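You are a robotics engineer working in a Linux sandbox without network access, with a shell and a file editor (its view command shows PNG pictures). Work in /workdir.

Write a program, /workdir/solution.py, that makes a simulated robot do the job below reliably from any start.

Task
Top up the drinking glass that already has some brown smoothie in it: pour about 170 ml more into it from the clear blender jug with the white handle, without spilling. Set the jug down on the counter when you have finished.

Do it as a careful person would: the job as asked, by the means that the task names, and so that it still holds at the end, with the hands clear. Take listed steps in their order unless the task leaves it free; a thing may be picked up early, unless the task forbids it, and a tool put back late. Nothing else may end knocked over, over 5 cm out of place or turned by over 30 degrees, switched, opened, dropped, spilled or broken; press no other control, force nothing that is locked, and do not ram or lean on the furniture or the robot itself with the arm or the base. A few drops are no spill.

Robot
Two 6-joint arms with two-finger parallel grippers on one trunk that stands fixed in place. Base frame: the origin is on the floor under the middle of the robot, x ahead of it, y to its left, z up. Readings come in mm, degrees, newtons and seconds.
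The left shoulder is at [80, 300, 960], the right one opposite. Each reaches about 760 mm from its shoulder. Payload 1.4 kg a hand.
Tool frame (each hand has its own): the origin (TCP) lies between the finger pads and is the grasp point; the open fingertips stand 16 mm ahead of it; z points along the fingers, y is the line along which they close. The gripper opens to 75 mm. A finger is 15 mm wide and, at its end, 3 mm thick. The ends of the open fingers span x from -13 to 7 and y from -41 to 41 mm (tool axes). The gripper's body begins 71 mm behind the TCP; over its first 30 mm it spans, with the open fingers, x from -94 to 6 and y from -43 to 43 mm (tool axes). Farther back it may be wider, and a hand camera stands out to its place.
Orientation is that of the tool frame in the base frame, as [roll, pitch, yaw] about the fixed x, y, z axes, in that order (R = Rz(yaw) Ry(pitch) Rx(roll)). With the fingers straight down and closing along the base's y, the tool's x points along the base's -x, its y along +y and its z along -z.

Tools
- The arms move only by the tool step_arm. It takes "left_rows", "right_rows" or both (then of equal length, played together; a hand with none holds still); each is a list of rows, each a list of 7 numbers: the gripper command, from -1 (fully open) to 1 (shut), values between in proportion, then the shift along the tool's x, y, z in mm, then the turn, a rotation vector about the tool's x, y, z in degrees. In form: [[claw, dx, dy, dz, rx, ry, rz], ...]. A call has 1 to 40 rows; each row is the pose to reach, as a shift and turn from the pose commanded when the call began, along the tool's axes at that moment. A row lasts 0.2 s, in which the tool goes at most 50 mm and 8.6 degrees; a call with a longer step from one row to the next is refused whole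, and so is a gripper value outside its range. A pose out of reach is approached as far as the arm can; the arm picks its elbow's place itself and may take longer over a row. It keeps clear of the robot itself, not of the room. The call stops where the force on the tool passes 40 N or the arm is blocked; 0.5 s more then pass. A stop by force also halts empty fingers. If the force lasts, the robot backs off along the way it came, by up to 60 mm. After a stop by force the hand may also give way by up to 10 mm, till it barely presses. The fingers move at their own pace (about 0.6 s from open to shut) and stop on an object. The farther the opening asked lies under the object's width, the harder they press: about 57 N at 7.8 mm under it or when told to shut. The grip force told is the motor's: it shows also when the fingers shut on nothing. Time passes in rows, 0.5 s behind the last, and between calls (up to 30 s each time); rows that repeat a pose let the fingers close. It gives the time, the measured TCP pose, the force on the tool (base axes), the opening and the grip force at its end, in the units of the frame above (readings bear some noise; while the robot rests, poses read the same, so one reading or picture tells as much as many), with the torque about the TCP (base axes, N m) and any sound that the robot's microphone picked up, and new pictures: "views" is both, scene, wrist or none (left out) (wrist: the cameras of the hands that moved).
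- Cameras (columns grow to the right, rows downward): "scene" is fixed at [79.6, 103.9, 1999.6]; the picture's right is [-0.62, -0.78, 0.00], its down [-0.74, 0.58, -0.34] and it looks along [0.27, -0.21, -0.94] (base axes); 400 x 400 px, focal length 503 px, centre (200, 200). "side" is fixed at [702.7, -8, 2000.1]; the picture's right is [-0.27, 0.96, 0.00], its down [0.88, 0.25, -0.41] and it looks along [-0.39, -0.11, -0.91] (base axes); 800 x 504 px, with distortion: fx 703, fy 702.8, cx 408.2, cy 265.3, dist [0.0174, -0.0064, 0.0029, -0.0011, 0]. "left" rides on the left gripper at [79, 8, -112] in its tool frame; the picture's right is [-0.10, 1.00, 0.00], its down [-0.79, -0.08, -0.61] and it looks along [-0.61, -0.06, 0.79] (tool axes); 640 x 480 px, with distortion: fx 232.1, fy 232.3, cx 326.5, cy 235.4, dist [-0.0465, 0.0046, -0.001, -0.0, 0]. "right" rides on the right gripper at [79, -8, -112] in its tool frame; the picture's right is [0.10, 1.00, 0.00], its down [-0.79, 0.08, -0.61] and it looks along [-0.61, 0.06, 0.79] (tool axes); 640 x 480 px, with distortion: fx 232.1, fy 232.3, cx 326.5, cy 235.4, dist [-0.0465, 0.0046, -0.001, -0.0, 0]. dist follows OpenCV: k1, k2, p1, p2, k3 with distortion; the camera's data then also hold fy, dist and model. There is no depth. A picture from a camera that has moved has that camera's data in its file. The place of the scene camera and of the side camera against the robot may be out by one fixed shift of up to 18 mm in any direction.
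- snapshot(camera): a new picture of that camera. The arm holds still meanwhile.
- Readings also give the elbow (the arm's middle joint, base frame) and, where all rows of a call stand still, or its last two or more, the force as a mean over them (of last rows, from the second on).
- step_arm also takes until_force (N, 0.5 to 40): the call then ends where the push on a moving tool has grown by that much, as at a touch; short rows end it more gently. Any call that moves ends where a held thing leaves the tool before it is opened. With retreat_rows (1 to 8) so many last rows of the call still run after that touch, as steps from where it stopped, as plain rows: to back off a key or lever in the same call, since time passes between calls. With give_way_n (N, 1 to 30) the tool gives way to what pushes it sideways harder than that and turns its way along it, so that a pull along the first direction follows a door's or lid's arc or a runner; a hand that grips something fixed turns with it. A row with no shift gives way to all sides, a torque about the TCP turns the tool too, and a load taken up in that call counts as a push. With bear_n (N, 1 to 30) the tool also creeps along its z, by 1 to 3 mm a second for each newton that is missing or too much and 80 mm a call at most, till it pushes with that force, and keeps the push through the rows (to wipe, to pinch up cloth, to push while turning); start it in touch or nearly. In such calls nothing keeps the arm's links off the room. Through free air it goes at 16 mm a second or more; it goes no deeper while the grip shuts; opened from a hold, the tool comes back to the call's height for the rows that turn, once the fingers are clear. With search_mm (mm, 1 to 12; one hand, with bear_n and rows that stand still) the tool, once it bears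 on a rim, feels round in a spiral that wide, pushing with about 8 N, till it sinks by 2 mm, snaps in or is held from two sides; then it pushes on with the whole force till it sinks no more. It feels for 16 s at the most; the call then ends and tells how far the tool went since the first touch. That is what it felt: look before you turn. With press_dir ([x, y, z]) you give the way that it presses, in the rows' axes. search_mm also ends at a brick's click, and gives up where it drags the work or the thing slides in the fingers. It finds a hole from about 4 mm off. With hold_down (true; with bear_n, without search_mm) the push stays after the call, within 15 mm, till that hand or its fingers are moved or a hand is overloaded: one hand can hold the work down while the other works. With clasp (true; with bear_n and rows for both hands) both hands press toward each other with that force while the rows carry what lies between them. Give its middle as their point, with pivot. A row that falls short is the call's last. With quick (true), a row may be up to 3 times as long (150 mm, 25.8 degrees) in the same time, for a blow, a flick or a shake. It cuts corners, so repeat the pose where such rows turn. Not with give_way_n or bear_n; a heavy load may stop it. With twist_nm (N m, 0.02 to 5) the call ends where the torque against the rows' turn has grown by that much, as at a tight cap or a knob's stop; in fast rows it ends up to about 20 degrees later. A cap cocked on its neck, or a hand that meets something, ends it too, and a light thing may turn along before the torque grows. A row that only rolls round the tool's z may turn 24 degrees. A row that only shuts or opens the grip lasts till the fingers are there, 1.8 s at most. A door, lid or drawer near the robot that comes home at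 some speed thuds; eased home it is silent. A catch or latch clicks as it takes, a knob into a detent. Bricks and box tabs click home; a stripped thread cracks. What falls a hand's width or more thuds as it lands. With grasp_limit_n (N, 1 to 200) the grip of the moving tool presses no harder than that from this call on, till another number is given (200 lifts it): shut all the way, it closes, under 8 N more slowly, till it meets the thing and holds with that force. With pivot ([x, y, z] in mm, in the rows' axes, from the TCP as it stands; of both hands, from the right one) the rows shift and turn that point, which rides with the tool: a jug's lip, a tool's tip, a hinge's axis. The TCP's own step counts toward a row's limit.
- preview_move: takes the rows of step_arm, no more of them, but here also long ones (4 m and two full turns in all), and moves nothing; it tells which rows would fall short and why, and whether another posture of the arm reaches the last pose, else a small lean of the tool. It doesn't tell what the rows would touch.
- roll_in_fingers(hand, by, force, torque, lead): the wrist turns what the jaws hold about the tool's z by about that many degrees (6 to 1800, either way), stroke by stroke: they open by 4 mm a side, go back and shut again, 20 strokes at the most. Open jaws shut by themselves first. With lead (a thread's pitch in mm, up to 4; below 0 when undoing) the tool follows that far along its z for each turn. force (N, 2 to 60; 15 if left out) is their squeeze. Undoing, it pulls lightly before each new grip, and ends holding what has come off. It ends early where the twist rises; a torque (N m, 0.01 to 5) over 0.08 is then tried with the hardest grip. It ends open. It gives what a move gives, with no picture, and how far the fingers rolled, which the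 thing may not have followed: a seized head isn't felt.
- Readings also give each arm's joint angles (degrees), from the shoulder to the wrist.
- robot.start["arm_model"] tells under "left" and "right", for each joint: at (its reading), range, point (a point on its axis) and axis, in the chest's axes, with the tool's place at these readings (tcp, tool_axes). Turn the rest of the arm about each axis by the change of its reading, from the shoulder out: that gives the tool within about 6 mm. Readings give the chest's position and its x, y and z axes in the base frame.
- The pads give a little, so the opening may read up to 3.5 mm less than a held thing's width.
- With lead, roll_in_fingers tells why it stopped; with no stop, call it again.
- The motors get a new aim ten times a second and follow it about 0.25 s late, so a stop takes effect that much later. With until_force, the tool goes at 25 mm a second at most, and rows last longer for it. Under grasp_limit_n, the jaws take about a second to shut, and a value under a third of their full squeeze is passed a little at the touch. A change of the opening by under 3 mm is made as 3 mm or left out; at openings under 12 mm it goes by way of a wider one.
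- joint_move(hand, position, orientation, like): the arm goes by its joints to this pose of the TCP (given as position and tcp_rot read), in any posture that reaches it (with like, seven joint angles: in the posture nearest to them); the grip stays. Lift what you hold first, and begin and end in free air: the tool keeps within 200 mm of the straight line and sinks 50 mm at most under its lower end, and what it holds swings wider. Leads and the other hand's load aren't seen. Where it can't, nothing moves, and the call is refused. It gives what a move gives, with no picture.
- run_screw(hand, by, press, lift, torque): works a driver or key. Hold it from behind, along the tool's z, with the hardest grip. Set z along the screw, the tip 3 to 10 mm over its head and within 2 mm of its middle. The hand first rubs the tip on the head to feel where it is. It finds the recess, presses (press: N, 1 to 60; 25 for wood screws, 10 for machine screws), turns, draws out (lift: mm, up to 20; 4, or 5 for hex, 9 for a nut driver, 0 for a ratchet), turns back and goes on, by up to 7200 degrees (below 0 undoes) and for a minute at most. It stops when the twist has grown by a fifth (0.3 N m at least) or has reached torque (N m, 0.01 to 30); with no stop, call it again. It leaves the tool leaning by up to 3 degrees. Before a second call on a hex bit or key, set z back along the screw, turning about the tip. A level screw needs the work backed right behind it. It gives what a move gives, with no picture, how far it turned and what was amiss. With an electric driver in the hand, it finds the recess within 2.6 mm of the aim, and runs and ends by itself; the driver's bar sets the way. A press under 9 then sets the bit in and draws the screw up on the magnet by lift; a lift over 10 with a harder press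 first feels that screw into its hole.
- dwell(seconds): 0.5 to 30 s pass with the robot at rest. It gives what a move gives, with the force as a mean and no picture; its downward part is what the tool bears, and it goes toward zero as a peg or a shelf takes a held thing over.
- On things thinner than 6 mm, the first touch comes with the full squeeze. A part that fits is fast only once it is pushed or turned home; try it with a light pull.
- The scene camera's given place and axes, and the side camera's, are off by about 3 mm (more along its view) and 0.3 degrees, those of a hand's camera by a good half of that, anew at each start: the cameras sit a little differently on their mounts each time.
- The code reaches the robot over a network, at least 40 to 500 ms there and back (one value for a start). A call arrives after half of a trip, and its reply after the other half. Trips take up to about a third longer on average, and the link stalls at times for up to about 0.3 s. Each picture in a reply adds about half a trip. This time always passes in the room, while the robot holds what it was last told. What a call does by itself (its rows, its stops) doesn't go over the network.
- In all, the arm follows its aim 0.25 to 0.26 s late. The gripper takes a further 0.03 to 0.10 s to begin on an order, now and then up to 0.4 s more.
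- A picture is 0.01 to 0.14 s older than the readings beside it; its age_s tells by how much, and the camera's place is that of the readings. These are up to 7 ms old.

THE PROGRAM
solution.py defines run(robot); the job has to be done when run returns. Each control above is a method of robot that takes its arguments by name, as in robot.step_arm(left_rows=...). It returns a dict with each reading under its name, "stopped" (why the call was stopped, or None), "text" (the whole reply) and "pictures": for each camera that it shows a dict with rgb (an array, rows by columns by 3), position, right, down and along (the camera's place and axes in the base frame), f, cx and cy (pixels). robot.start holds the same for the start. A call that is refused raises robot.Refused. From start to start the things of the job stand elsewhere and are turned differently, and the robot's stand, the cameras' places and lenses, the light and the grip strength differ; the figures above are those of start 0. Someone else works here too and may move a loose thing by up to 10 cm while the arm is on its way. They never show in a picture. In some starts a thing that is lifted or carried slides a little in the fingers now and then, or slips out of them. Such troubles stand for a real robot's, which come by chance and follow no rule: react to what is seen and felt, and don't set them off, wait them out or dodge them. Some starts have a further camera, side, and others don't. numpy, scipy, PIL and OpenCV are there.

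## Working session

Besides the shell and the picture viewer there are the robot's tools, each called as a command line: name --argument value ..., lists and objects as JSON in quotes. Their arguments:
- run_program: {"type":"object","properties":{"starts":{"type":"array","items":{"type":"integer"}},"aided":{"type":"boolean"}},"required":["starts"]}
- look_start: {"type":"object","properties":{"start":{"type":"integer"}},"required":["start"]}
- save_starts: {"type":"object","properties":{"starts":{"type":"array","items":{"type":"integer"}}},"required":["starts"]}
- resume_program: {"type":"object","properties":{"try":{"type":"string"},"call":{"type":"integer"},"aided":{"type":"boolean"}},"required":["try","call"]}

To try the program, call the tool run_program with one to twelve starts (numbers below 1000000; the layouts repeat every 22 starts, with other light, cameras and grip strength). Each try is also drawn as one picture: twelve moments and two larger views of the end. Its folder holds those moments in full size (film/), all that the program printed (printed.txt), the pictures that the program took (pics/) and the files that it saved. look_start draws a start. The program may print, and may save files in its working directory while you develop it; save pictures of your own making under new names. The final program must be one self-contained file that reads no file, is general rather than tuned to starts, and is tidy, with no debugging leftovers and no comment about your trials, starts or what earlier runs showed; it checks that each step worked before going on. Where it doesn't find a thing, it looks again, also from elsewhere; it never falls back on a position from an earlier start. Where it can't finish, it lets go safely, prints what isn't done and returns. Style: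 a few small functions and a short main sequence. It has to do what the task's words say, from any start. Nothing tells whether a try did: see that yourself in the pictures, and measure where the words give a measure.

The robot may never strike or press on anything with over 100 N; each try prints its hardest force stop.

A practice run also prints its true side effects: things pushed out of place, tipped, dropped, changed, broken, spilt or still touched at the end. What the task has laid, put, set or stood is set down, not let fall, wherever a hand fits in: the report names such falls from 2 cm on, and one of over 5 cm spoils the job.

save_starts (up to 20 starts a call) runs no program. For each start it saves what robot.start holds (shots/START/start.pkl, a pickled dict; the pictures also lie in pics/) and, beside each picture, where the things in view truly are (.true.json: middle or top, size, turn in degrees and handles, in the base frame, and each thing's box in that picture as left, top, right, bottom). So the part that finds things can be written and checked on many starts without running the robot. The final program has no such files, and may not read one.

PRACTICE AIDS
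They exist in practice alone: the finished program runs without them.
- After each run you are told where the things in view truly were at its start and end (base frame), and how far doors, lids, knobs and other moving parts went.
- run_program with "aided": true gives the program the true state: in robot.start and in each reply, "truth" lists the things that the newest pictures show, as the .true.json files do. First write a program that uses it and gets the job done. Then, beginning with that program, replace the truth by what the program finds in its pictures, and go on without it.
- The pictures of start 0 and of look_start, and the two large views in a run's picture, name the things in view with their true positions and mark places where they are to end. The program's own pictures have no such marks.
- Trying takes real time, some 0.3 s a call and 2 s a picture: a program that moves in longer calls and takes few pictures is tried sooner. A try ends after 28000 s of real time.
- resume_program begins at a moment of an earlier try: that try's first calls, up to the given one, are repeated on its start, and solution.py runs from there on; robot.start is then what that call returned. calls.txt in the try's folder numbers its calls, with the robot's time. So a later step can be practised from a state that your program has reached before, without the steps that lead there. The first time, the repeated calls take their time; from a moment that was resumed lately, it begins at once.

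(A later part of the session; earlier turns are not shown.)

run_program --starts '[0,1,3,4,5,6,7,8,9,11,13,16]' --aided true

```text
start 0: the program ran to its end; ended at 23 s after 12 calls; force stops 0; side effects: none; picture: runs/012_start0/film.png
truly, at the start (base frame, mm): blender jug middle [451.0, -132.0, 1063.0], turned 111.0 degrees; patterned glass middle [437.0, 62.0, 997.0], turned 128.0 degrees; top left drawer middle [574.0, 445.0, 813.0], slid to 0.0 (shut 0.0, open 475.0); pulse button middle [603.0, 540.0, 986.0], slid to -0.0 (shut 0.0, open 4.0); blender speed dial middle [597.0, 600.0, 993.0], turned to 0.0 degrees (shut 0.0, open 135.0); spinach leaf middle [643.0, -413.0, 960.0], turned -101.0 degrees; spinach leaf middle [656.0, -536.0, 958.0], turned -124.0 degrees
truly, at the end (base frame, mm): blender jug middle [451.0, -132.0, 1063.0], turned 111.0 degrees; patterned glass middle [437.0, 62.0, 997.0], turned 128.0 degrees; spinach leaf middle [643.0, -413.0, 960.0], turned -101.0 degrees
truly, parts that move: top left drawer slides from 0 (shut) to 475 (open) mm: 0 at the start, 0 to 0 on the way, 0 at the end; pulse button slides from 0 (shut) to 4 (open) mm: -0 at the start, -0 to -0 on the way, -0 at the end; blender speed dial turns from 0 (shut) to 135 (open) degrees: 0 at the start, 0 to 0 on the way, 0 at the end

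start 1: the program ran to its end; ended at 24 s after 12 calls; force stops 0; side effects: none; picture: runs/012_start1/film.png
truly, at the start (base frame, mm): blender jug middle [455.0, -89.0, 1063.0], turned -155.0 degrees; patterned glass middle [515.0, 88.0, 997.0], turned -16.0 degrees; pulse button middle [603.0, 490.0, 986.0], slid to -0.0 (shut 0.0, open 4.0); top left drawer middle [574.0, 395.0, 813.0], slid to 0.0 (shut 0.0, open 475.0); blender speed dial middle [597.0, 550.0, 993.0], turned to 0.0 degrees (shut 0.0, open 135.0); blender base middle [697.0, 525.0, 1005.0], turned -90.0 degrees
truly, at the end (base frame, mm): blender jug middle [455.0, -89.0, 1063.0], turned -155.0 degrees; patterned glass middle [515.0, 88.0, 997.0], turned -16.0 degrees; top left drawer middle [574.0, 395.0, 813.0], slid to 0.0 (shut 0.0, open 475.0); pulse button middle [603.0, 490.0, 986.0], slid to -0.0 (shut 0.0, open 4.0); blender speed dial middle [597.0, 550.0, 993.0], turned to 0.0 degrees (shut 0.0, open 135.0)
truly, parts that move: pulse button slides from 0 (shut) to 4 (open) mm: -0 at the start, -0 to -0 on the way, -0 at the end; top left drawer slides from 0 (shut) to 475 (open) mm: 0 at the start, 0 to 0 on the way, 0 at the end; blender speed dial turns from 0 (shut) to 135 (open) degrees: 0 at the start, 0 to 0 on the way, 0 at the end

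start 3: the program ran to its end; ended at 26 s after 12 calls; force stops 0; side effects: none; picture: runs/012_start3/film.png
truly, at the start (base frame, mm): blender jug middle [521.0, -297.0, 1063.0], turned 124.0 degrees; patterned glass middle [547.0, 56.0, 997.0], turned -136.0 degrees; pulse button middle [653.0, 490.0, 986.0], slid to -0.0 (shut 0.0, open 4.0); top left drawer middle [624.0, 395.0, 813.0], slid to 0.0 (shut 0.0, open 475.0); blender speed dial middle [647.0, 550.0, 993.0], turned to 0.0 degrees (shut 0.0, open 135.0)
truly, at the end (base frame, mm): blender jug middle [521.0, -297.0, 1063.0], turned 124.0 degrees; patterned glass middle [547.0, 56.0, 997.0], turned -136.0 degrees; top left drawer middle [624.0, 395.0, 813.0], slid to 0.0 (shut 0.0, open 475.0); pulse button middle [653.0, 490.0, 986.0], slid to -0.0 (shut 0.0, open 4.0)
truly, parts that move: pulse button slides from 0 (shut) to 4 (open) mm: -0 at the start, -0 to -0 on the way, -0 at the end; top left drawer slides from 0 (shut) to 475 (open) mm: 0 at the start, 0 to 0 on the way, 0 at the end; blender speed dial turns from 0 (shut) to 135 (open) degrees: 0 at the start, 0 to 0 on the way, 0 at the end

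start 4: the program ran to its end; ended at 19 s after 10 calls; force stops 0; side effects: none; picture: runs/012_start4/film.png
truly, at the start (base frame, mm): blender jug middle [522.0, -184.0, 1063.0], turned -27.0 degrees; patterned glass middle [685.0, 74.0, 997.0], turned 33.0 degrees; pulse button middle [653.0, 440.0, 986.0], slid to -0.0 (shut 0.0, open 4.0); top left drawer middle [624.0, 345.0, 813.0], slid to 0.0 (shut 0.0, open 475.0); blender speed dial middle [647.0, 500.0, 993.0], turned to 0.0 degrees (shut 0.0, open 135.0)
truly, at the end (base frame, mm): blender jug middle [522.0, -184.0, 1063.0], turned -27.0 degrees; patterned glass middle [685.0, 74.0, 997.0], turned 33.0 degrees; pulse button middle [653.0, 440.0, 986.0], slid to -0.0 (shut 0.0, open 4.0); top left drawer middle [624.0, 345.0, 813.0], slid to 0.0 (shut 0.0, open 475.0); drive coupling middle [750.0, 475.0, 1081.0], turned to 0.0 degrees (shut 0.0, open 360.0); banana middle [975.0, 240.0, 1024.0], turned -90.0 degrees; blender base middle [747.0, 475.0, 1005.0], turned -90.0 degrees; blender speed dial middle [647.0, 500.0, 993.0], turned to 0.0 degrees (shut 0.0, open 135.0); banana middle [986.0, 197.0, 981.0], turned -90.0 degrees; banana middle [1004.0, 189.0, 1026.0], turned -90.0 degrees; banana middle [977.0, 270.0, 979.0], turned -90.0 degrees; banana middle [1027.0, 172.0, 980.0], turned -90.0 degrees; banana middle [1049.0, 174.0, 1037.0], turned -90.0 degrees; banana middle [997.0, 325.0, 980.0], turned -90.0 degrees
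truly, parts that move: pulse button slides from 0 (shut) to 4 (open) mm: -0 at the start, -0 to -0 on the way, -0 at the end; top left drawer slides from 0 (shut) to 475 (open) mm: 0 at the start, 0 to 0 on the way, 0 at the end; blender speed dial turns from 0 (shut) to 135 (open) degrees: 0 at the start, 0 to 0 on the way, 0 at the end; second light switch rocker turns from -7 (shut) to 7 (open) degrees: 7 at the start, 7 to 7 on the way, 7 at the end; light switch rocker turns from -7 (shut) to 7 (open) degrees: 7 at the start, 7 to 7 on the way, 7 at the end; drive coupling turns from 0 (shut) to 360 (open) degrees: 0 at the start, 0 to 0 on the way, 0 at the end

start 5: the program ran to its end; ended at 35 s after 15 calls; force stops 0; side effects: none; picture: runs/012_start5/film.png
truly, at the start (base frame, mm): blender jug middle [640.0, -109.0, 1063.0], turned -102.0 degrees; patterned glass middle [597.0, 157.0, 997.0], turned -31.0 degrees; right counter cupboard door middle [527.0, -279.0, 530.0], turned to 0.0 degrees (shut 0.0, open 108.0)
truly, at the end (base frame, mm): blender jug middle [640.0, -109.0, 1063.0], turned -102.0 degrees; patterned glass middle [597.0, 157.0, 997.0], turned -31.0 degrees
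truly, parts that move: right counter cupboard door turns from 0 (shut) to 108 (open) degrees: 0 at the start, 0 to 0 on the way, 0 at the end

start 6: the program ran to its end; ended at 24 s after 12 calls; force stops 0; side effects: none; picture: runs/012_start6/film.png
truly, at the start (base frame, mm): blender jug middle [499.0, -85.0, 1063.0], turned -112.0 degrees; patterned glass middle [467.0, 123.0, 997.0], turned -110.0 degrees; top left drawer middle [574.0, 495.0, 813.0], slid to 0.0 (shut 0.0, open 475.0); pulse button middle [603.0, 590.0, 986.0], slid to -0.0 (shut 0.0, open 4.0); spinach leaf middle [643.0, -363.0, 960.0], turned -101.0 degrees; spinach leaf middle [656.0, -486.0, 958.0], turned -124.0 degrees; dish cloth middle [465.0, -828.0, 941.0], its own corners [[350.0, -784.0, 941.0], [351.0, -785.0, 943.0], [569.0, -769.0, 943.0], [569.0, -767.0, 941.0]], 52% lying open
truly, at the end (base frame, mm): blender jug middle [499.0, -85.0, 1063.0], turned -112.0 degrees; patterned glass middle [467.0, 123.0, 997.0], turned -110.0 degrees; spinach leaf middle [643.0, -363.0, 960.0], turned -101.0 degrees
truly, parts that move: top left drawer slides from 0 (shut) to 475 (open) mm: 0 at the start, 0 to 0 on the way, 0 at the end; pulse button slides from 0 (shut) to 4 (open) mm: -0 at the start, -0 to -0 on the way, -0 at the end

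start 7: the program ran to its end; ended at 28 s after 13 calls; force stops 0; side effects: none; picture: runs/012_start7/film.png
truly, at the start (base frame, mm): blender jug middle [583.0, -163.0, 1063.0], turned 55.0 degrees; patterned glass middle [698.0, 181.0, 997.0], turned 56.0 degrees; top left drawer middle [624.0, 445.0, 813.0], slid to 0.0 (shut 0.0, open 475.0); pulse button middle [653.0, 540.0, 986.0], slid to -0.0 (shut 0.0, open 4.0)
truly, at the end (base frame, mm): blender jug middle [583.0, -163.0, 1063.0], turned 55.0 degrees; patterned glass middle [698.0, 181.0, 997.0], turned 56.0 degrees; pulse button middle [653.0, 540.0, 986.0], slid to -0.0 (shut 0.0, open 4.0); top left drawer middle [624.0, 445.0, 813.0], slid to 0.0 (shut 0.0, open 475.0); drive coupling middle [750.0, 575.0, 1081.0], turned to 0.0 degrees (shut 0.0, open 360.0); banana middle [975.0, 340.0, 1024.0], turned -90.0 degrees; blender base middle [747.0, 575.0, 1005.0], turned -90.0 degrees; banana middle [986.0, 297.0, 981.0], turned -90.0 degrees; blender speed dial middle [647.0, 600.0, 993.0], turned to 0.0 degrees (shut 0.0, open 135.0); banana middle [1004.0, 289.0, 1026.0], turned -90.0 degrees; banana middle [977.0, 370.0, 979.0], turned -90.0 degrees; banana middle [1027.0, 272.0, 980.0], turned -90.0 degrees
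truly, parts that move: top left drawer slides from 0 (shut) to 475 (open) mm: 0 at the start, 0 to 0 on the way, 0 at the end; pulse button slides from 0 (shut) to 4 (open) mm: -0 at the start, -0 to -0 on the way, -0 at the end; drive coupling turns from 0 (shut) to 360 (open) degrees: 0 at the start, 0 to 0 on the way, 0 at the end; blender speed dial turns from 0 (shut) to 135 (open) degrees: 0 at the start, 0 to 0 on the way, 0 at the end

start 8: the program ran to its end; ended at 25 s after 14 calls; force stops 0; side effects: none; picture: runs/012_start8/film.png
truly, at the start (base frame, mm): blender jug middle [572.0, -111.0, 1063.0], turned 115.0 degrees; patterned glass middle [646.0, 198.0, 997.0], turned 170.0 degrees; top left drawer middle [674.0, 445.0, 813.0], slid to 0.0 (shut 0.0, open 475.0); right counter cupboard door middle [477.0, -379.0, 530.0], turned to 0.0 degrees (shut 0.0, open 108.0)
truly, at the end (base frame, mm): blender jug middle [572.0, -111.0, 1063.0], turned 115.0 degrees; patterned glass middle [646.0, 198.0, 997.0], turned 170.0 degrees; pulse button middle [703.0, 540.0, 986.0], slid to -0.0 (shut 0.0, open 4.0); top left drawer middle [674.0, 445.0, 813.0], slid to 0.0 (shut 0.0, open 475.0); blender speed dial middle [697.0, 600.0, 993.0], turned to 0.0 degrees (shut 0.0, open 135.0); drive coupling middle [800.0, 575.0, 1081.0], turned to 0.0 degrees (shut 0.0, open 360.0); blender base middle [797.0, 575.0, 1005.0], turned -90.0 degrees
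truly, parts that move: top left drawer slides from 0 (shut) to 475 (open) mm: 0 at the start, 0 to 0 on the way, 0 at the end; right counter cupboard door turns from 0 (shut) to 108 (open) degrees: 0 at the start, 0 to 0 on the way, 0 at the end; pulse button slides from 0 (shut) to 4 (open) mm: -0 at the start, -0 to -0 on the way, -0 at the end; blender speed dial turns from 0 (shut) to 135 (open) degrees: 0 at the start, 0 to 0 on the way, 0 at the end; drive coupling turns from 0 (shut) to 360 (open) degrees: 0 at the start, 0 to 0 on the way, 0 at the end

start 9: the program ran to its end; ended at 13 s after 8 calls; force stops 0; side effects: none; picture: runs/012_start9/film.png
truly, at the start (base frame, mm): blender jug middle [499.0, -82.0, 1063.0], turned -173.0 degrees; patterned glass middle [642.0, 155.0, 997.0], turned -49.0 degrees; top left drawer middle [574.0, 495.0, 813.0], slid to 0.0 (shut 0.0, open 475.0); spinach leaf middle [643.0, -363.0, 960.0], turned -101.0 degrees; spinach leaf middle [656.0, -486.0, 958.0], turned -124.0 degrees; pulse button middle [603.0, 590.0, 986.0], slid to -0.0 (shut 0.0, open 4.0); dish cloth middle [465.0, -828.0, 941.0], its own corners [[350.0, -784.0, 941.0], [351.0, -785.0, 943.0], [569.0, -769.0, 943.0], [569.0, -767.0, 941.0]], 52% lying open
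truly, at the end (base frame, mm): blender jug middle [499.0, -82.0, 1063.0], turned -173.0 degrees; patterned glass middle [642.0, 155.0, 997.0], turned -49.0 degrees; banana middle [936.0, 347.0, 981.0], turned -90.0 degrees; banana middle [925.0, 390.0, 1024.0], turned -90.0 degrees; banana middle [954.0, 339.0, 1026.0], turned -90.0 degrees; pulse button middle [603.0, 590.0, 986.0], slid to -0.0 (shut 0.0, open 4.0); top left drawer middle [574.0, 495.0, 813.0], slid to 0.0 (shut 0.0, open 475.0); spinach leaf middle [643.0, -363.0, 960.0], turned -101.0 degrees; banana middle [977.0, 322.0, 980.0], turned -90.0 degrees; banana middle [927.0, 420.0, 979.0], turned -90.0 degrees; banana middle [999.0, 324.0, 1037.0], turned -90.0 degrees; drive coupling middle [700.0, 625.0, 1081.0], turned to 0.0 degrees (shut 0.0, open 360.0)
truly, parts that move: top left drawer slides from 0 (shut) to 475 (open) mm: 0 at the start, 0 to 0 on the way, 0 at the end; pulse button slides from 0 (shut) to 4 (open) mm: -0 at the start, -0 to -0 on the way, -0 at the end; drive coupling turns from 0 (shut) to 360 (open) degrees: 0 at the start, 0 to 0 on the way, 0 at the end

start 11: the program ran to its end; ended at 29 s after 12 calls; force stops 0; side effects: none; picture: runs/012_start11/film.png
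truly, at the start (base frame, mm): blender jug middle [435.0, -259.0, 1063.0], turned -4.0 degrees; patterned glass middle [638.0, 80.0, 997.0], turned -23.0 degrees; pulse button middle [603.0, 490.0, 986.0], slid to -0.0 (shut 0.0, open 4.0); top left drawer middle [574.0, 395.0, 813.0], slid to 0.0 (shut 0.0, open 475.0); blender speed dial middle [597.0, 550.0, 993.0], turned to 0.0 degrees (shut 0.0, open 135.0); spinach leaf middle [643.0, -463.0, 960.0], turned -101.0 degrees; spinach leaf middle [656.0, -586.0, 958.0], turned -124.0 degrees; blender base middle [697.0, 525.0, 1005.0], turned -90.0 degrees
truly, at the end (base frame, mm): blender jug middle [435.0, -259.0, 1063.0], turned -4.0 degrees; patterned glass middle [638.0, 80.0, 997.0], turned -23.0 degrees; pulse button middle [603.0, 490.0, 986.0], slid to -0.0 (shut 0.0, open 4.0); top left drawer middle [574.0, 395.0, 813.0], slid to 0.0 (shut 0.0, open 475.0); banana middle [925.0, 290.0, 1024.0], turned -90.0 degrees; banana middle [936.0, 247.0, 981.0], turned -90.0 degrees; banana middle [954.0, 239.0, 1026.0], turned -90.0 degrees; drive coupling middle [700.0, 525.0, 1081.0], turned to 0.0 degrees (shut 0.0, open 360.0); banana middle [927.0, 320.0, 979.0], turned -90.0 degrees; blender base middle [697.0, 525.0, 1005.0], turned -90.0 degrees; banana middle [977.0, 222.0, 980.0], turned -90.0 degrees; blender speed dial middle [597.0, 550.0, 993.0], turned to 0.0 degrees (shut 0.0, open 135.0); banana middle [999.0, 224.0, 1037.0], turned -90.0 degrees
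truly, parts that move: pulse button slides from 0 (shut) to 4 (open) mm: -0 at the start, -0 to -0 on the way, -0 at the end; top left drawer slides from 0 (shut) to 475 (open) mm: 0 at the start, 0 to 0 on the way, 0 at the end; blender speed dial turns from 0 (shut) to 135 (open) degrees: 0 at the start, 0 to 0 on the way, 0 at the end; drive coupling turns from 0 (shut) to 360 (open) degrees: 0 at the start, 0 to 0 on the way, 0 at the end

start 13: the program ran to its end; ended at 26 s after 12 calls; force stops 0; side effects: none; picture: runs/012_start13/film.png
truly, at the start (base frame, mm): blender jug middle [560.0, -232.0, 1063.0], turned -11.0 degrees; patterned glass middle [595.0, -14.0, 997.0], turned -81.0 degrees; top left drawer middle [624.0, 445.0, 813.0], slid to 0.0 (shut 0.0, open 475.0); pulse button middle [653.0, 540.0, 986.0], slid to -0.0 (shut 0.0, open 4.0)
truly, at the end (base frame, mm): blender jug middle [560.0, -232.0, 1063.0], turned -11.0 degrees; patterned glass middle [595.0, -14.0, 997.0], turned -81.0 degrees; blender lid middle [780.0, -270.0, 964.0], turned -90.0 degrees
truly, parts that move: top left drawer slides from 0 (shut) to 475 (open) mm: 0 at the start, 0 to 0 on the way, 0 at the end; pulse button slides from 0 (shut) to 4 (open) mm: -0 at the start, -0 to -0 on the way, -0 at the end

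start 16: the program ran to its end; ended at 27 s after 12 calls; force stops 0; side effects: none; picture: runs/012_start16/film.png
truly, at the start (base frame, mm): blender jug middle [511.0, -63.0, 1063.0], turned -2.0 degrees; patterned glass middle [672.0, 222.0, 997.0], turned 171.0 degrees; top left drawer middle [624.0, 495.0, 813.0], slid to 0.0 (shut 0.0, open 475.0)
truly, at the end (base frame, mm): blender jug middle [511.0, -63.0, 1063.0], turned -2.0 degrees; patterned glass middle [672.0, 222.0, 997.0], turned 171.0 degrees; pulse button middle [653.0, 590.0, 986.0], slid to -0.0 (shut 0.0, open 4.0); top left drawer middle [624.0, 495.0, 813.0], slid to 0.0 (shut 0.0, open 475.0); banana middle [975.0, 390.0, 1024.0], turned -90.0 degrees; drive coupling middle [750.0, 625.0, 1081.0], turned to 0.0 degrees (shut 0.0, open 360.0); banana middle [986.0, 347.0, 981.0], turned -90.0 degrees; blender base middle [747.0, 625.0, 1005.0], turned -90.0 degrees; banana middle [1004.0, 339.0, 1026.0], turned -90.0 degrees; blender speed dial middle [647.0, 650.0, 993.0], turned to 0.0 degrees (shut 0.0, open 135.0); banana middle [977.0, 420.0, 979.0], turned -90.0 degrees
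truly, parts that move: top left drawer slides from 0 (shut) to 475 (open) mm: 0 at the start, 0 to 0 on the way, 0 at the end; pulse button slides from 0 (shut) to 4 (open) mm: -0 at the start, -0 to -0 on the way, -0 at the end; drive coupling turns from 0 (shut) to 360 (open) degrees: 0 at the start, 0 to 0 on the way, 0 at the end; blender speed dial turns from 0 (shut) to 135 (open) degrees: 0 at the start, 0 to 0 on the way, 0 at the end
```

```bash
cd /workdir; ls; ls src runs; cat src/a_base.py src/b_cam.py
```

```text
dev.py
e1.py
e2.py
e3.py
e4.py
e5.py
e6.py
fit1.py
fit2.py
grid.py
kin0.py
lib.py
mont.py
mont2.py
pics
reg.py
runs
shots
solution.py
src
start0
t1.py
t2.py
t3.py
t4.py
t5.py
t6.py
t7.py
tab.py
v
x1.py
x2.py
runs:
003_start21
004_start21
005_start10
005_start11
005_start13
005_start4
006_start15
007_start15
008_start15
009_start15
010_start15
010_start19
010_start2
011_start15
012_start0
012_start1
012_start11
012_start13
012_start16
012_start3
012_start4
012_start5
012_start6
012_start7
012_start8
012_start9

src:
a_base.py
b_cam.py
c_arm.py
d_plan.py
import cv2
import numpy as np
from scipy.optimize import least_squares
from scipy.spatial.transform import Rotation

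EX, EY, EZ = np.eye(3)
FORWARD = np.array([[0, 0, 1.0], [0, 1, 0], [-1, 0, 0]])
SIDE = {"left": 1, "right": -1}
LOW = np.array([-148, -88, 16, -88, 2, -118.0])
HIGH = np.array([173, 118, 175, 88, 178, 118.0])
STIFFNESS = np.array([80, 80, 80, 10, 10, 10.0])
WRIST = np.array([166.3, 0, -44])
COUNTER = 940.0


class GiveUp(Exception):
    """The job cannot go on."""


def turn(axis, degrees):
    return cv2.Rodrigues(np.asarray(axis, float) * np.radians(degrees))[0]


def rotvec(R):
    return Rotation.from_matrix(R).as_rotvec(degrees=True)


def norm(v):
    return np.linalg.norm(v, axis=-1)


def heading(degrees):
    return np.array([np.cos(np.radians(degrees)), np.sin(np.radians(degrees)), 0])


def aim(yaw, pitch, roll=0):
    """Tool axes with the fingers pointing along yaw, dipped by pitch."""
    return turn(EZ, yaw) @ turn(EY, pitch) @ turn(EX, roll) @ FORWARD


def forward(side, q):
    """Tool place, tool axes, and shoulder, elbow and the two wrist points."""
    R = turn(EZ, -side * q[0])
    points = [np.array([60, 300.0 * side, 960]) + 20 * R[:, 0]]
    for angle, link in ((q[1], [0, 0, 264]), (q[2] - 90, [245, 0, 60]), (q[3], [74, 0, 0])):
        R = R @ turn(EY, angle)
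        points.append(points[-1] + R @ link)
    R = R @ turn(EZ, side * (q[4] - 90)) @ turn(EX, -side * q[5])
    return points[-1] + R @ WRIST, R @ FORWARD, np.array(points)


def inverse(side, p, R):
    """Joint angles for a tool pose; the elbow comes out straight where it is too far."""
    R = R @ FORWARD.T
    w = p - R @ WRIST - [60, 300.0 * side, 960]
    swing = np.arctan2(w[1], w[0])
    M = turn(EZ, -np.degrees(swing)) @ R
    pitch = np.arctan2(-M[2, 0], M[0, 0])
    r, z = np.hypot(w[0], w[1]) - 20 - 74 * np.cos(pitch), w[2] + 74 * np.sin(pitch)
    d, fore = np.hypot(r, z), np.hypot(245, 60)
    q2 = np.arctan2(r, z) - np.arccos(np.clip((264**2 + d**2 - fore**2) / (528 * d), -1, 1))
    q3 = np.arccos(np.clip((d**2 - 264**2 - fore**2) / (528 * fore), -1, 1)) + np.arctan2(60, 245)
    q5 = np.pi / 2 + side * np.arcsin(np.clip(M[1, 0], -1, 1))
    q6 = side * np.arctan2(M[1, 2], M[1, 1])
    return np.degrees([-side * swing, q2, q3, pitch - q2 - q3 + np.pi / 2, q5, q6])


def jacobian(side, q, point):
    """Motion of a point on the tool (mm) and turn of the tool for one radian at each joint."""
    _, R, points = forward(side, q)
    base = turn(EZ, -side * q[0])
    up = base @ turn(EY, q[1] + q[2] + q[3] - 90) @ EZ
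    axes = np.array([-side * EZ, base[:, 1], base[:, 1], base[:, 1], side * up, -side * R[:, 2]])
    origins = np.vstack([[60, 300.0 * side, 960], points, points[3]])
    return np.hstack([np.cross(axes, point - origins), axes]).T


def slack(q):
    """Degrees left to the nearest joint limit."""
    return min((q - LOW).min(), (HIGH - q).min())


def between(a, b, count):
    """Poses along the straight way from pose a (left out) to pose b."""
    spin = rotvec(b[1] @ a[1].T)
    return [(a[0] + (b[0] - a[0]) * t, turn(spin, t) @ a[1]) for t in np.arange(1, count + 1) / count]


def project(pic, points):
    d = np.asarray(points) - pic["position"]
    z = np.maximum(d @ pic["along"], 0.2 * norm(d))
    x, y = d @ pic["right"] / z, d @ pic["down"] / z
    k1, k2, p1, p2, k3 = pic.get("dist", np.zeros(5))
    r = x * x + y * y
    x, y = x * k + 2 * p1 * x * y + p2 * (r + 2 * x * x), y * k + p1 * (r + 2 * y * y) + 2 * p2 * x * y
    return np.stack([pic["cx"] + pic["f"] * x, pic["cy"] + pic.get("fy", pic["f"]) * y], -1)


def sample(image, uv):
    uv = uv.astype(np.float32)
    flat = uv.reshape(-1, uv.shape[-2], 2)
    out = cv2.remap(image, flat, None, cv2.INTER_LINEAR, borderMode=cv2.BORDER_REPLICATE)
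    return out.reshape(uv.shape[:-1] + image.shape[2:])


def in_view(pic, uv):
    """Pixels that lie in the picture and, for a hand's camera, beside the gripper."""
    u, v = uv[..., 0], uv[..., 1]
    height, width = pic["rgb"].shape[:2]
    ok = (u > 2) & (u < width - 3) & (v > 2) & (v < height - 3)
    if "hand" in pic:
        ok &= (v < 190) | (abs(u - 322) > np.minimum(190, v - 110))
    return ok


def displaced(pic, error):
    R = turn(error[3:], 1)
    return dict(pic, position=pic["position"] + error[:3], **{k: R @ pic[k] for k in ("right", "down", "along")})


def blur(image, sigma):
    return cv2.GaussianBlur(image, (0, 0), sigma)


CELL = 1.5
MAP_CORNER = np.array([300.0, -600.0])
MAP = np.dstack([*np.mgrid[300:1050:CELL, -600:600:CELL], np.full((500, 800), COUNTER)])


def speckles(pic):
    """The counter's pattern as seen from above, and where the picture shows it well."""
    uv, reach = project(pic, MAP), norm(MAP - pic["position"])
    ok = in_view(pic, uv) & (reach**2 < 7 * pic["f"] * (pic["position"][2] - COUNTER))
    flat = sample(np.log(cv2.cvtColor(pic["rgb"], cv2.COLOR_RGB2GRAY) + np.float32(10)), uv)
    flat = blur(flat, 1.3 if "hand" in pic else 0.7) - blur(flat, 4)
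    return flat / np.sqrt(blur(flat * flat, 6) + 1e-4) * ok, ok


def match_speckles(reference, pic, search, half=14):
    """Places on the counter as the picture has them, and as the reference has them."""
    flat, ok = speckles(pic)
    ok = cv2.erode((ok & reference[1]).astype(np.uint8), np.ones((2 * half - 3,) * 2, np.uint8))
    pairs = []
    for i, j in (np.argwhere(ok[half:-half:half, half:-half:half]) + 1) * half:
        i0, j0 = max(0, i - half - search), max(0, j - half - search)
        area = reference[0][i0:i + half + search + 1, j0:j + half + search + 1]
        c = cv2.matchTemplate(area, flat[i - half:i + half + 1, j - half:j + half + 1], cv2.TM_CCOEFF_NORMED)
        a, b = np.unravel_index(c.argmax(), c.shape)
        if c[a, b] > 0.4 and 0 < a < c.shape[0] - 1 and 0 < b < c.shape[1] - 1:
            pairs.append((i, j, i0 + half + a + peak(*c[a - 1:a + 2, b]), j0 + half + b + peak(*c[a, b - 1:b + 2])))
    pairs = np.reshape(pairs, (-1, 2, 2)) * CELL + MAP_CORNER
    return pairs[:, 0], pairs[:, 1]


def peak(left, middle, right):
    return 0.5 * (left - right) / (left - 2 * middle + right - 1e-9)


def register(reference, pic, error):
    """How far a hand's camera truly lies from its reading, by the counter's pattern; None if unseen."""
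    for search in (40, 10, 4):
        guess = displaced(pic, error)
        seen, true = match_speckles(reference, guess, search)
        if len(seen) < 12:
            return None
        _, good = cv2.findHomography(seen, true, cv2.RANSAC, 4 if search > 20 else 2.5, maxIters=4000)
        good = good.ravel() > 0
        rays = (np.c_[seen, np.full(len(seen), COUNTER)] - guess["position"])[good] @ turn(error[3:], 1)

        def misfit(e, start=error):
            r, eye = rays @ turn(e[3:], 1).T, pic["position"] + e[:3]
            hits = (eye + r * (COUNTER - eye[2]) / r[:, 2:])[:, :2]
            return np.r_[(hits - true[good]).ravel(), (e - start) / [15, 15, 15, 5, 5, 5]]

        error = least_squares(misfit, error, loss="soft_l1").x
    return error if good.sum() >= 30 and norm(error[:3]) < 50 and norm(error[3:]) < 15 else None
```

```bash
cd /workdir; cat src/c_arm.py src/d_plan.py; cat x2.py; cat x1.py
```

```text
class Arm:
    """One arm. Poses are true ones, in the scene camera's frame; joint angles are readings."""

    def __init__(self, robot, name):
        self.robot, self.name, self.side = robot, name, SIDE[name]
        self.read(robot.start)
        self.goal, self.command = self.q.copy(), self.q.copy()
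        self.claw = -1.0
        self.offsets, self.lean, self.shift = np.zeros(6), np.zeros(3), np.zeros(3)
        self.weight, self.centre, self.trim = 0.0, np.zeros(3), np.zeros(6)

    def read(self, reply):
        self.q = np.delete(reply[self.name + "_joint angles"], 2)
        self.gap = reply[self.name + "_finger_gap"]
        self.reply = reply

    def pose(self, q=None):
        p, R, _ = forward(self.side, (self.q if q is None else q) + self.offsets)
        return p + R @ self.lean + self.shift, R

    def joints(self, p, R):
        return inverse(self.side, p - R @ self.lean - self.shift, R) - self.offsets

    def sag(self, q):
        """Degrees that each joint gives for one newton of load."""
        p, R, _ = forward(self.side, q)
        return -np.degrees(jacobian(self.side, q, p + R @ self.centre)[2] / 1000 / STIFFNESS)

    def follow(self, goals, weight=None, rest=1, **options):
        """Pass through these joint angles, a row each, while the load goes over to weight."""
        weights = np.linspace(self.weight, self.weight if weight is None else weight, len(goals) + 1)[1:]
        steps = [(self.goal, self.command, self.weight)]
        for goal, load in zip(goals, weights):
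            command = np.clip(goal - load * self.sag(goal) + self.trim, LOW + 0.5, HIGH - 0.5)
            a, b = forward(self.side, steps[-1][1]), forward(self.side, command)
            count = int(max(norm(b[0] - a[0]) / 42, norm(rotvec(b[1] @ a[1].T)) / 7.5)) + 1
            steps += [(goal, c, load) for c in np.linspace(steps[-1][1], command, count + 1)[1:]]
        steps = steps[1:] + steps[-1:] * rest
        for first in range(0, len(steps), 40):
            p0, R0, _ = forward(self.side, self.command)
            poses = [forward(self.side, step[1]) for step in steps[first:first + 40]]
            rows = [[self.claw, *(R0.T @ (p - p0)).tolist(), *rotvec(R0.T @ R).tolist()] for p, R, _ in poses]
            self.read(self.robot.step_arm(**{self.name + "_rows": rows}, **options))
            if self.reply["stopped"]:
                print("STOP", self.reply["stopped"])
                self.goal, self.command, self.weight, self.trim = self.q.copy(), self.q.copy(), 0.0, np.zeros(6)
                return False
            self.goal, self.command, self.weight = steps[first:first + 40][-1]
        return True

    def line(self, p, R=None, speed=25, spin=4, rows=1, **options):
        here = self.pose(self.goal)
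        R = here[1] if R is None else R
        count = max(rows, int(max(norm(p - here[0]) / speed, norm(rotvec(R @ here[1].T)) / spin)) + 1)
        return self.follow([self.joints(*pose) for pose in between(here, (p, R), count)], **options)

    def swing(self, q, **options):
        count = int(abs(q - self.goal).max() / 5) + 1
        return self.follow(np.linspace(self.goal, q, count + 1)[1:], **options)

    def settle(self, gain=0.8):
        self.trim = self.trim + gain * (self.goal - self.q)
        return self.follow([self.goal])

    def grip(self, claw):
        self.claw = claw
        return self.follow([self.goal], rest=4)


class Sight:
    """Takes pictures and learns from them where the hands truly are."""

    def __init__(self, robot, arms):
        self.robot, self.arms, self.records = robot, arms, []
        self.reference = speckles(robot.start["pictures"]["scene"])
        self.model = np.zeros(21)
        for arm in arms:
            self.place(arm, robot.start["pictures"][arm.name])

    def predicted(self, model, side, q, eye):
        own = model[:9] if side > 0 else model[9:18]
        J = jacobian(side, q, eye)
        return np.r_[J[:3] @ np.radians(own[:6]) + forward(side, q)[1] @ own[6:] + model[18:], J[3:] @ own[:6]]

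    def place(self, arm, pic):
        pic = dict(pic, hand=arm.name)
        guess = self.predicted(self.model, arm.side, arm.q, pic["position"])
        error = register(self.reference, pic, guess)
        if error is not None:
            self.records.append((arm.side, arm.q, pic["position"], error))
            self.learn()
        self.last = (guess, error)
        return dict(displaced(pic, guess if error is None else error), placed=error is not None)

    def learn(self):
        spread = np.r_[([1.5] * 3 + [2.5] * 3 + [4] * 3) * 2, [10] * 3]

        def misfit(model):
            errors = [(self.predicted(model, *r[:3]) - r[3]) / [1.5, 1.5, 1.5, 0.3, 0.3, 0.3] for r in self.records]
            return np.r_[np.ravel(errors), model / spread]

        self.model = least_squares(misfit, self.model, loss="soft_l1").x
        for arm in self.arms:
            own = self.model[:9] if arm.side > 0 else self.model[9:18]
            arm.offsets, arm.lean, arm.shift = own[:6], own[6:], self.model[18:]

    def look(self, arm):
        reply = self.robot.snapshot(camera=arm.name)
        return self.place(arm, reply["pictures"][arm.name])


HAND_BALLS = np.array([[-3, 32, 4, 14], [-3, -32, 4, 14], [-22, 28, -32, 28], [-22, -28, -32, 28],
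                       [-18, 22, -85, 32], [-18, -22, -85, 32], [-70, 22, -85, 32], [-70, -22, -85, 32],
                       [-44, 0, -125, 42], [-44, 0, -170, 58], [85, 0, -118, 24], [40, 0, -118, 14]], float)
GLASS_TOP, GLASS_RADIUS = COUNTER + 114, 42.0
JUG_HEIGHT = 245.0


def balls(arm, q):
    """The arm as balls: x, y, z, radius."""
    p, R = arm.pose(q)
    _, elbow, wrist, _ = forward(arm.side, q)[2]
    links = np.linspace(elbow, wrist, 5)
    return np.vstack([np.c_[p + HAND_BALLS[:, :3] @ R.T, HAND_BALLS[:, 3]], np.c_[links, [50, 42, 42, 42, 50]]])


def glass_post(glass):
    return [(*glass[:2], GLASS_RADIUS + 2, GLASS_TOP)]


def jug_posts(jug):
    top, spout = COUNTER + JUG_HEIGHT, heading(jug[2])[:2]
    return [(*(jug[:2] + 5 * spout), 71, top), (*(jug[:2] - 95 * spout), 35, top)]


def clearance(body, posts, other=None):
    """Least room between these balls and the upright things, the low things and the other arm."""
    x, y, z, r = body.T
    room = [(np.hypot(np.maximum(320 - x, 0), np.maximum(z - COUNTER - 45, 0)) - r).min()]
    for px, py, radius, top in posts:
        room.append((np.hypot(np.maximum(np.hypot(x - px, y - py) - radius, 0), np.maximum(z - top, 0)) - r).min())
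    if other is not None:
        room.append((norm(body[:, None, :3] - other[:, :3]) - r[:, None] - other[:, 3]).min() - 15)
    return min(room)


def route(arm, target, posts, other):
    """Corners of a free way through joint space."""
    start = arm.goal
    need = min(25, *(clearance(balls(arm, q), posts, other) - 3 for q in (start, target)))

    def free(a, b):
        steps = np.linspace(a, b, int(abs(b - a).max() / 3) + 2)[1:]
        return all(clearance(balls(arm, q), posts, other) > need for q in steps)

    if free(start, target):
        return [target]
    random = np.random.default_rng(0)
    for attempt in range(600):
        shares = (0.5,) if attempt < 150 else (0.15, 0.85)
        away = np.array([0, -20, -15, 0, 0, 0]) + random.normal(0, [10, 15, 15, 15, 15, 5]) * min(2, 0.5 + attempt / 60)
        corners = [np.clip(start + (target - start) * s + away, LOW + 5, HIGH - 5) for s in shares] + [target]
        if all(free(a, b) for a, b in zip([start] + corners, corners)):
            return corners
    raise GiveUp(f"no free way for the {arm.name} arm")


def travel(arm, target, posts, other):
    for corner in route(arm, target, posts, balls(other, other.q)):
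        if not arm.swing(corner):
            raise GiveUp(f"the {arm.name} arm was stopped on its way")


def rest_pose(arm):
    """Drawn back from the counter, looking over it."""
    return inverse(arm.side, np.array([240, 345.0 * arm.side, 1120]), aim(-12 * arm.side, 28))


def camera_at(arm, eye, R):
    return arm.joints(eye - R @ [79, 8 * arm.side, -112], R)


import builtins,functools,pickle
np.set_printoptions(precision=1,suppress=True,linewidth=200)
def thing(r,name): return [t for t in r['truth'] if name in t['name']][0]
def run(robot):
    global print
    print=functools.partial(builtins.print,file=open('log.txt','w'),flush=True)
    L,A=Arm(robot,'left'),Arm(robot,'right');S=Sight(robot,(L,A));rec={}
    J=thing(robot.start,'jug');jug=np.r_[(np.array(J['centre'])+27*heading(J['yaw']))[:2],J['yaw']]
    g=np.array(thing(robot.start,'glass')['centre']);posts=jug_posts(jug)+glass_post(g)
    rec['truth']=(jug,g)
    for a,o in ((L,A),(A,L)):
        if a.q[2]>105: a.line(a.pose()[0]+[-30,0,130])
        travel(a,rest_pose(a),posts,o);rec[a.name]=S.look(a);print(a.name,S.last)
    for c in ('scene','side'):
        if c in robot.start['pictures']: rec[c]=robot.start['pictures'][c]
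    best=[]
    Rj=turn(EZ,jug[2]);pj=np.r_[jug[:2],COUNTER]
    for a,o in ((L,A),(A,L)):
        for side in (1,-1):
          for skew in (0,25,50):
            R=Rj@aim(-(90-skew)*side,10);h=pj+Rj@[-117,0,165]
            m=min(slack(a.joints(h-d*R[:,2],R)) for d in (0,70))
            best.append((min(m,10)*10+m/10-skew,a,o,R,h))
    _,a,o,R,h=max(best,key=lambda b:b[0])
    R2=turn(R[:,1],15)@R
    for name,q in (('near',a.joints(h-100*R2[:,2],R2)),('pre',a.joints(h-70*R[:,2],R))):
        if slack(q)>0 and clearance(balls(a,q),posts)>5:
            travel(a,q,posts,o);rec[name]=S.look(a);print(name,S.last)
    travel(a,rest_pose(a),posts,o)
    az=np.degrees(np.arctan2(g[1]-300,g[0]-60))-15
    q=camera_at(L,np.r_[g[:2],1075]-215*heading(az),aim(az,28))
    if slack(q)>0 and clearance(balls(L,q),posts)>5:
        travel(L,q,posts,A);rec['glass']=S.look(L);print('glass',S.last)
    rec['model']=S.model;rec['end']=robot.snapshot(camera='scene')
    for n in ('jug','glass'): print(thing(robot.start,n)['centre'],thing(rec['end'],n)['centre'])
    pickle.dump(rec,open('rec.pkl','wb'))
import builtins,functools,pickle
np.set_printoptions(precision=1,suppress=True,linewidth=200)
LIP=np.array([75,0,245.])
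def thing(r,name): return [t for t in r['truth'] if name in t['name']][0]
def eye(arm,c,az,pitch,dist,z,roll=0):
    R=aim(az,pitch,roll);return arm.joints(np.array([c[0],c[1],z])-dist*heading(az)-R@[79,8*arm.side,-112],R)
def run(robot):
    global print
    print=functools.partial(builtins.print,file=open('log.txt','w'),flush=True)
    L,A=Arm(robot,'left'),Arm(robot,'right');S=Sight(robot,(L,A));rec=[]
    def show(tag):
        p,R=A.pose();pd,Rd=A.pose(A.goal);P=forward(-1,A.q);C=forward(-1,A.command)
        print(tag,'t',A.reply['t'],'e',p-pd,rotvec(R@Rd.T),'q',A.q.round(),'q-qc',A.q-A.command,'lag',round(norm(P[0]-C[0])),round(norm(rotvec(P[1]@C[1].T)),1),'gap',A.gap)
    def jug():
        t=thing(robot.snapshot(camera='scene'),'jug');p,R=A.pose();c,h=np.array(t['centre']),np.array(t['handles'][0])
        print('   jug',t['yaw'],t['tilt'],t['foot_top_z'],'in tool',R.T@(h+A.shift-p),R.T@(c-h))
    J=thing(robot.start,'jug');Rj=turn(EZ,J['yaw']);pj=np.array(J['centre'])-[0,0,123]+Rj@[28,0,0]
    g=np.array(thing(robot.start,'glass')['centre']);g[2]=1054
    A.swing(inverse(-1,np.array([260,-330,1150.]),aim(10,20)))
    A.swing(eye(A,pj,20,30,290,1180));S.look(A)
    A.swing(eye(A,pj,0,25,280,1130));S.look(A)
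    L.swing(eye(L,g,-30,30,240,1130));S.look(L)
    L.swing(eye(L,g,-60,28,210,1085));rec.append(('L0',S.look(L)))
    print(S.model);pj=pj+A.shift*[1,1,0];g=g+A.shift*[1,1,0]
    hR=aim(-90,PITCH);hp=np.array([-121,0,ZG])+hR[:,2]*5
    R=Rj@hR;h=pj+Rj@hp
    A.claw=-0.25
    A.swing(A.joints(h-R[:,2]*80,R));A.settle()
    A.line(h,speed=15);A.settle();show('in');jug()
    A.grip(1);show('grip');jug()
    A.centre=R.T@(pj+[0,0,95]-h)
    A.line(h+[0,0,60],rows=14,weight=10.5,rest=0);show('lift');jug()
    A.settle();show('settle');jug()
    if not A.follow([A.goal],rest=20): return
    show('hold');jug()
    S.learn=lambda:0
    b=100
    def pose(tilt):
        R=turn(EZ,b)@turn(EY,tilt);lip=g+[0,0,max(35,245*np.cos(np.radians(tilt))+60*np.sin(np.radians(tilt))-114+40)]-turn(EZ,b)@[15+max(0,55-tilt)*1.2,0,0]
        return lip+R@(hp-LIP),R@hR
    if not A.line(*pose(3),speed=10,spin=2): return
    show('over');jug()
    if not A.follow([A.joints(*pose(t)) for t in np.arange(4,55.1,1.5)]): return
    show('55');A.settle();show('55');jug()
    rec.append(('R55',S.look(A)));print(S.last)
    for t in np.arange(56,72,1.):
        if not A.follow([A.joints(*pose(t))],rest=0): return
        show(f'{t} true {np.degrees(np.arccos((A.pose()[1]@hR.T)[2,2])):.1f}')
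        r=robot.snapshot(camera='left');rec.append((r['t'],r['pictures']['left']))
        if t%4==0: robot.snapshot(camera='right');jug()
    for k in range(6):
        r=robot.snapshot(camera='left');rec.append((r['t'],r['pictures']['left']));robot.dwell(seconds=0.5)
    A.follow([A.joints(*pose(t)) for t in np.arange(69,40,-3)]);jug()
    r=robot.snapshot(camera='left');rec.append((r['t'],r['pictures']['left']))
    pickle.dump(rec,open('rec.pkl','wb'))
PITCH,ZG=15,160
```

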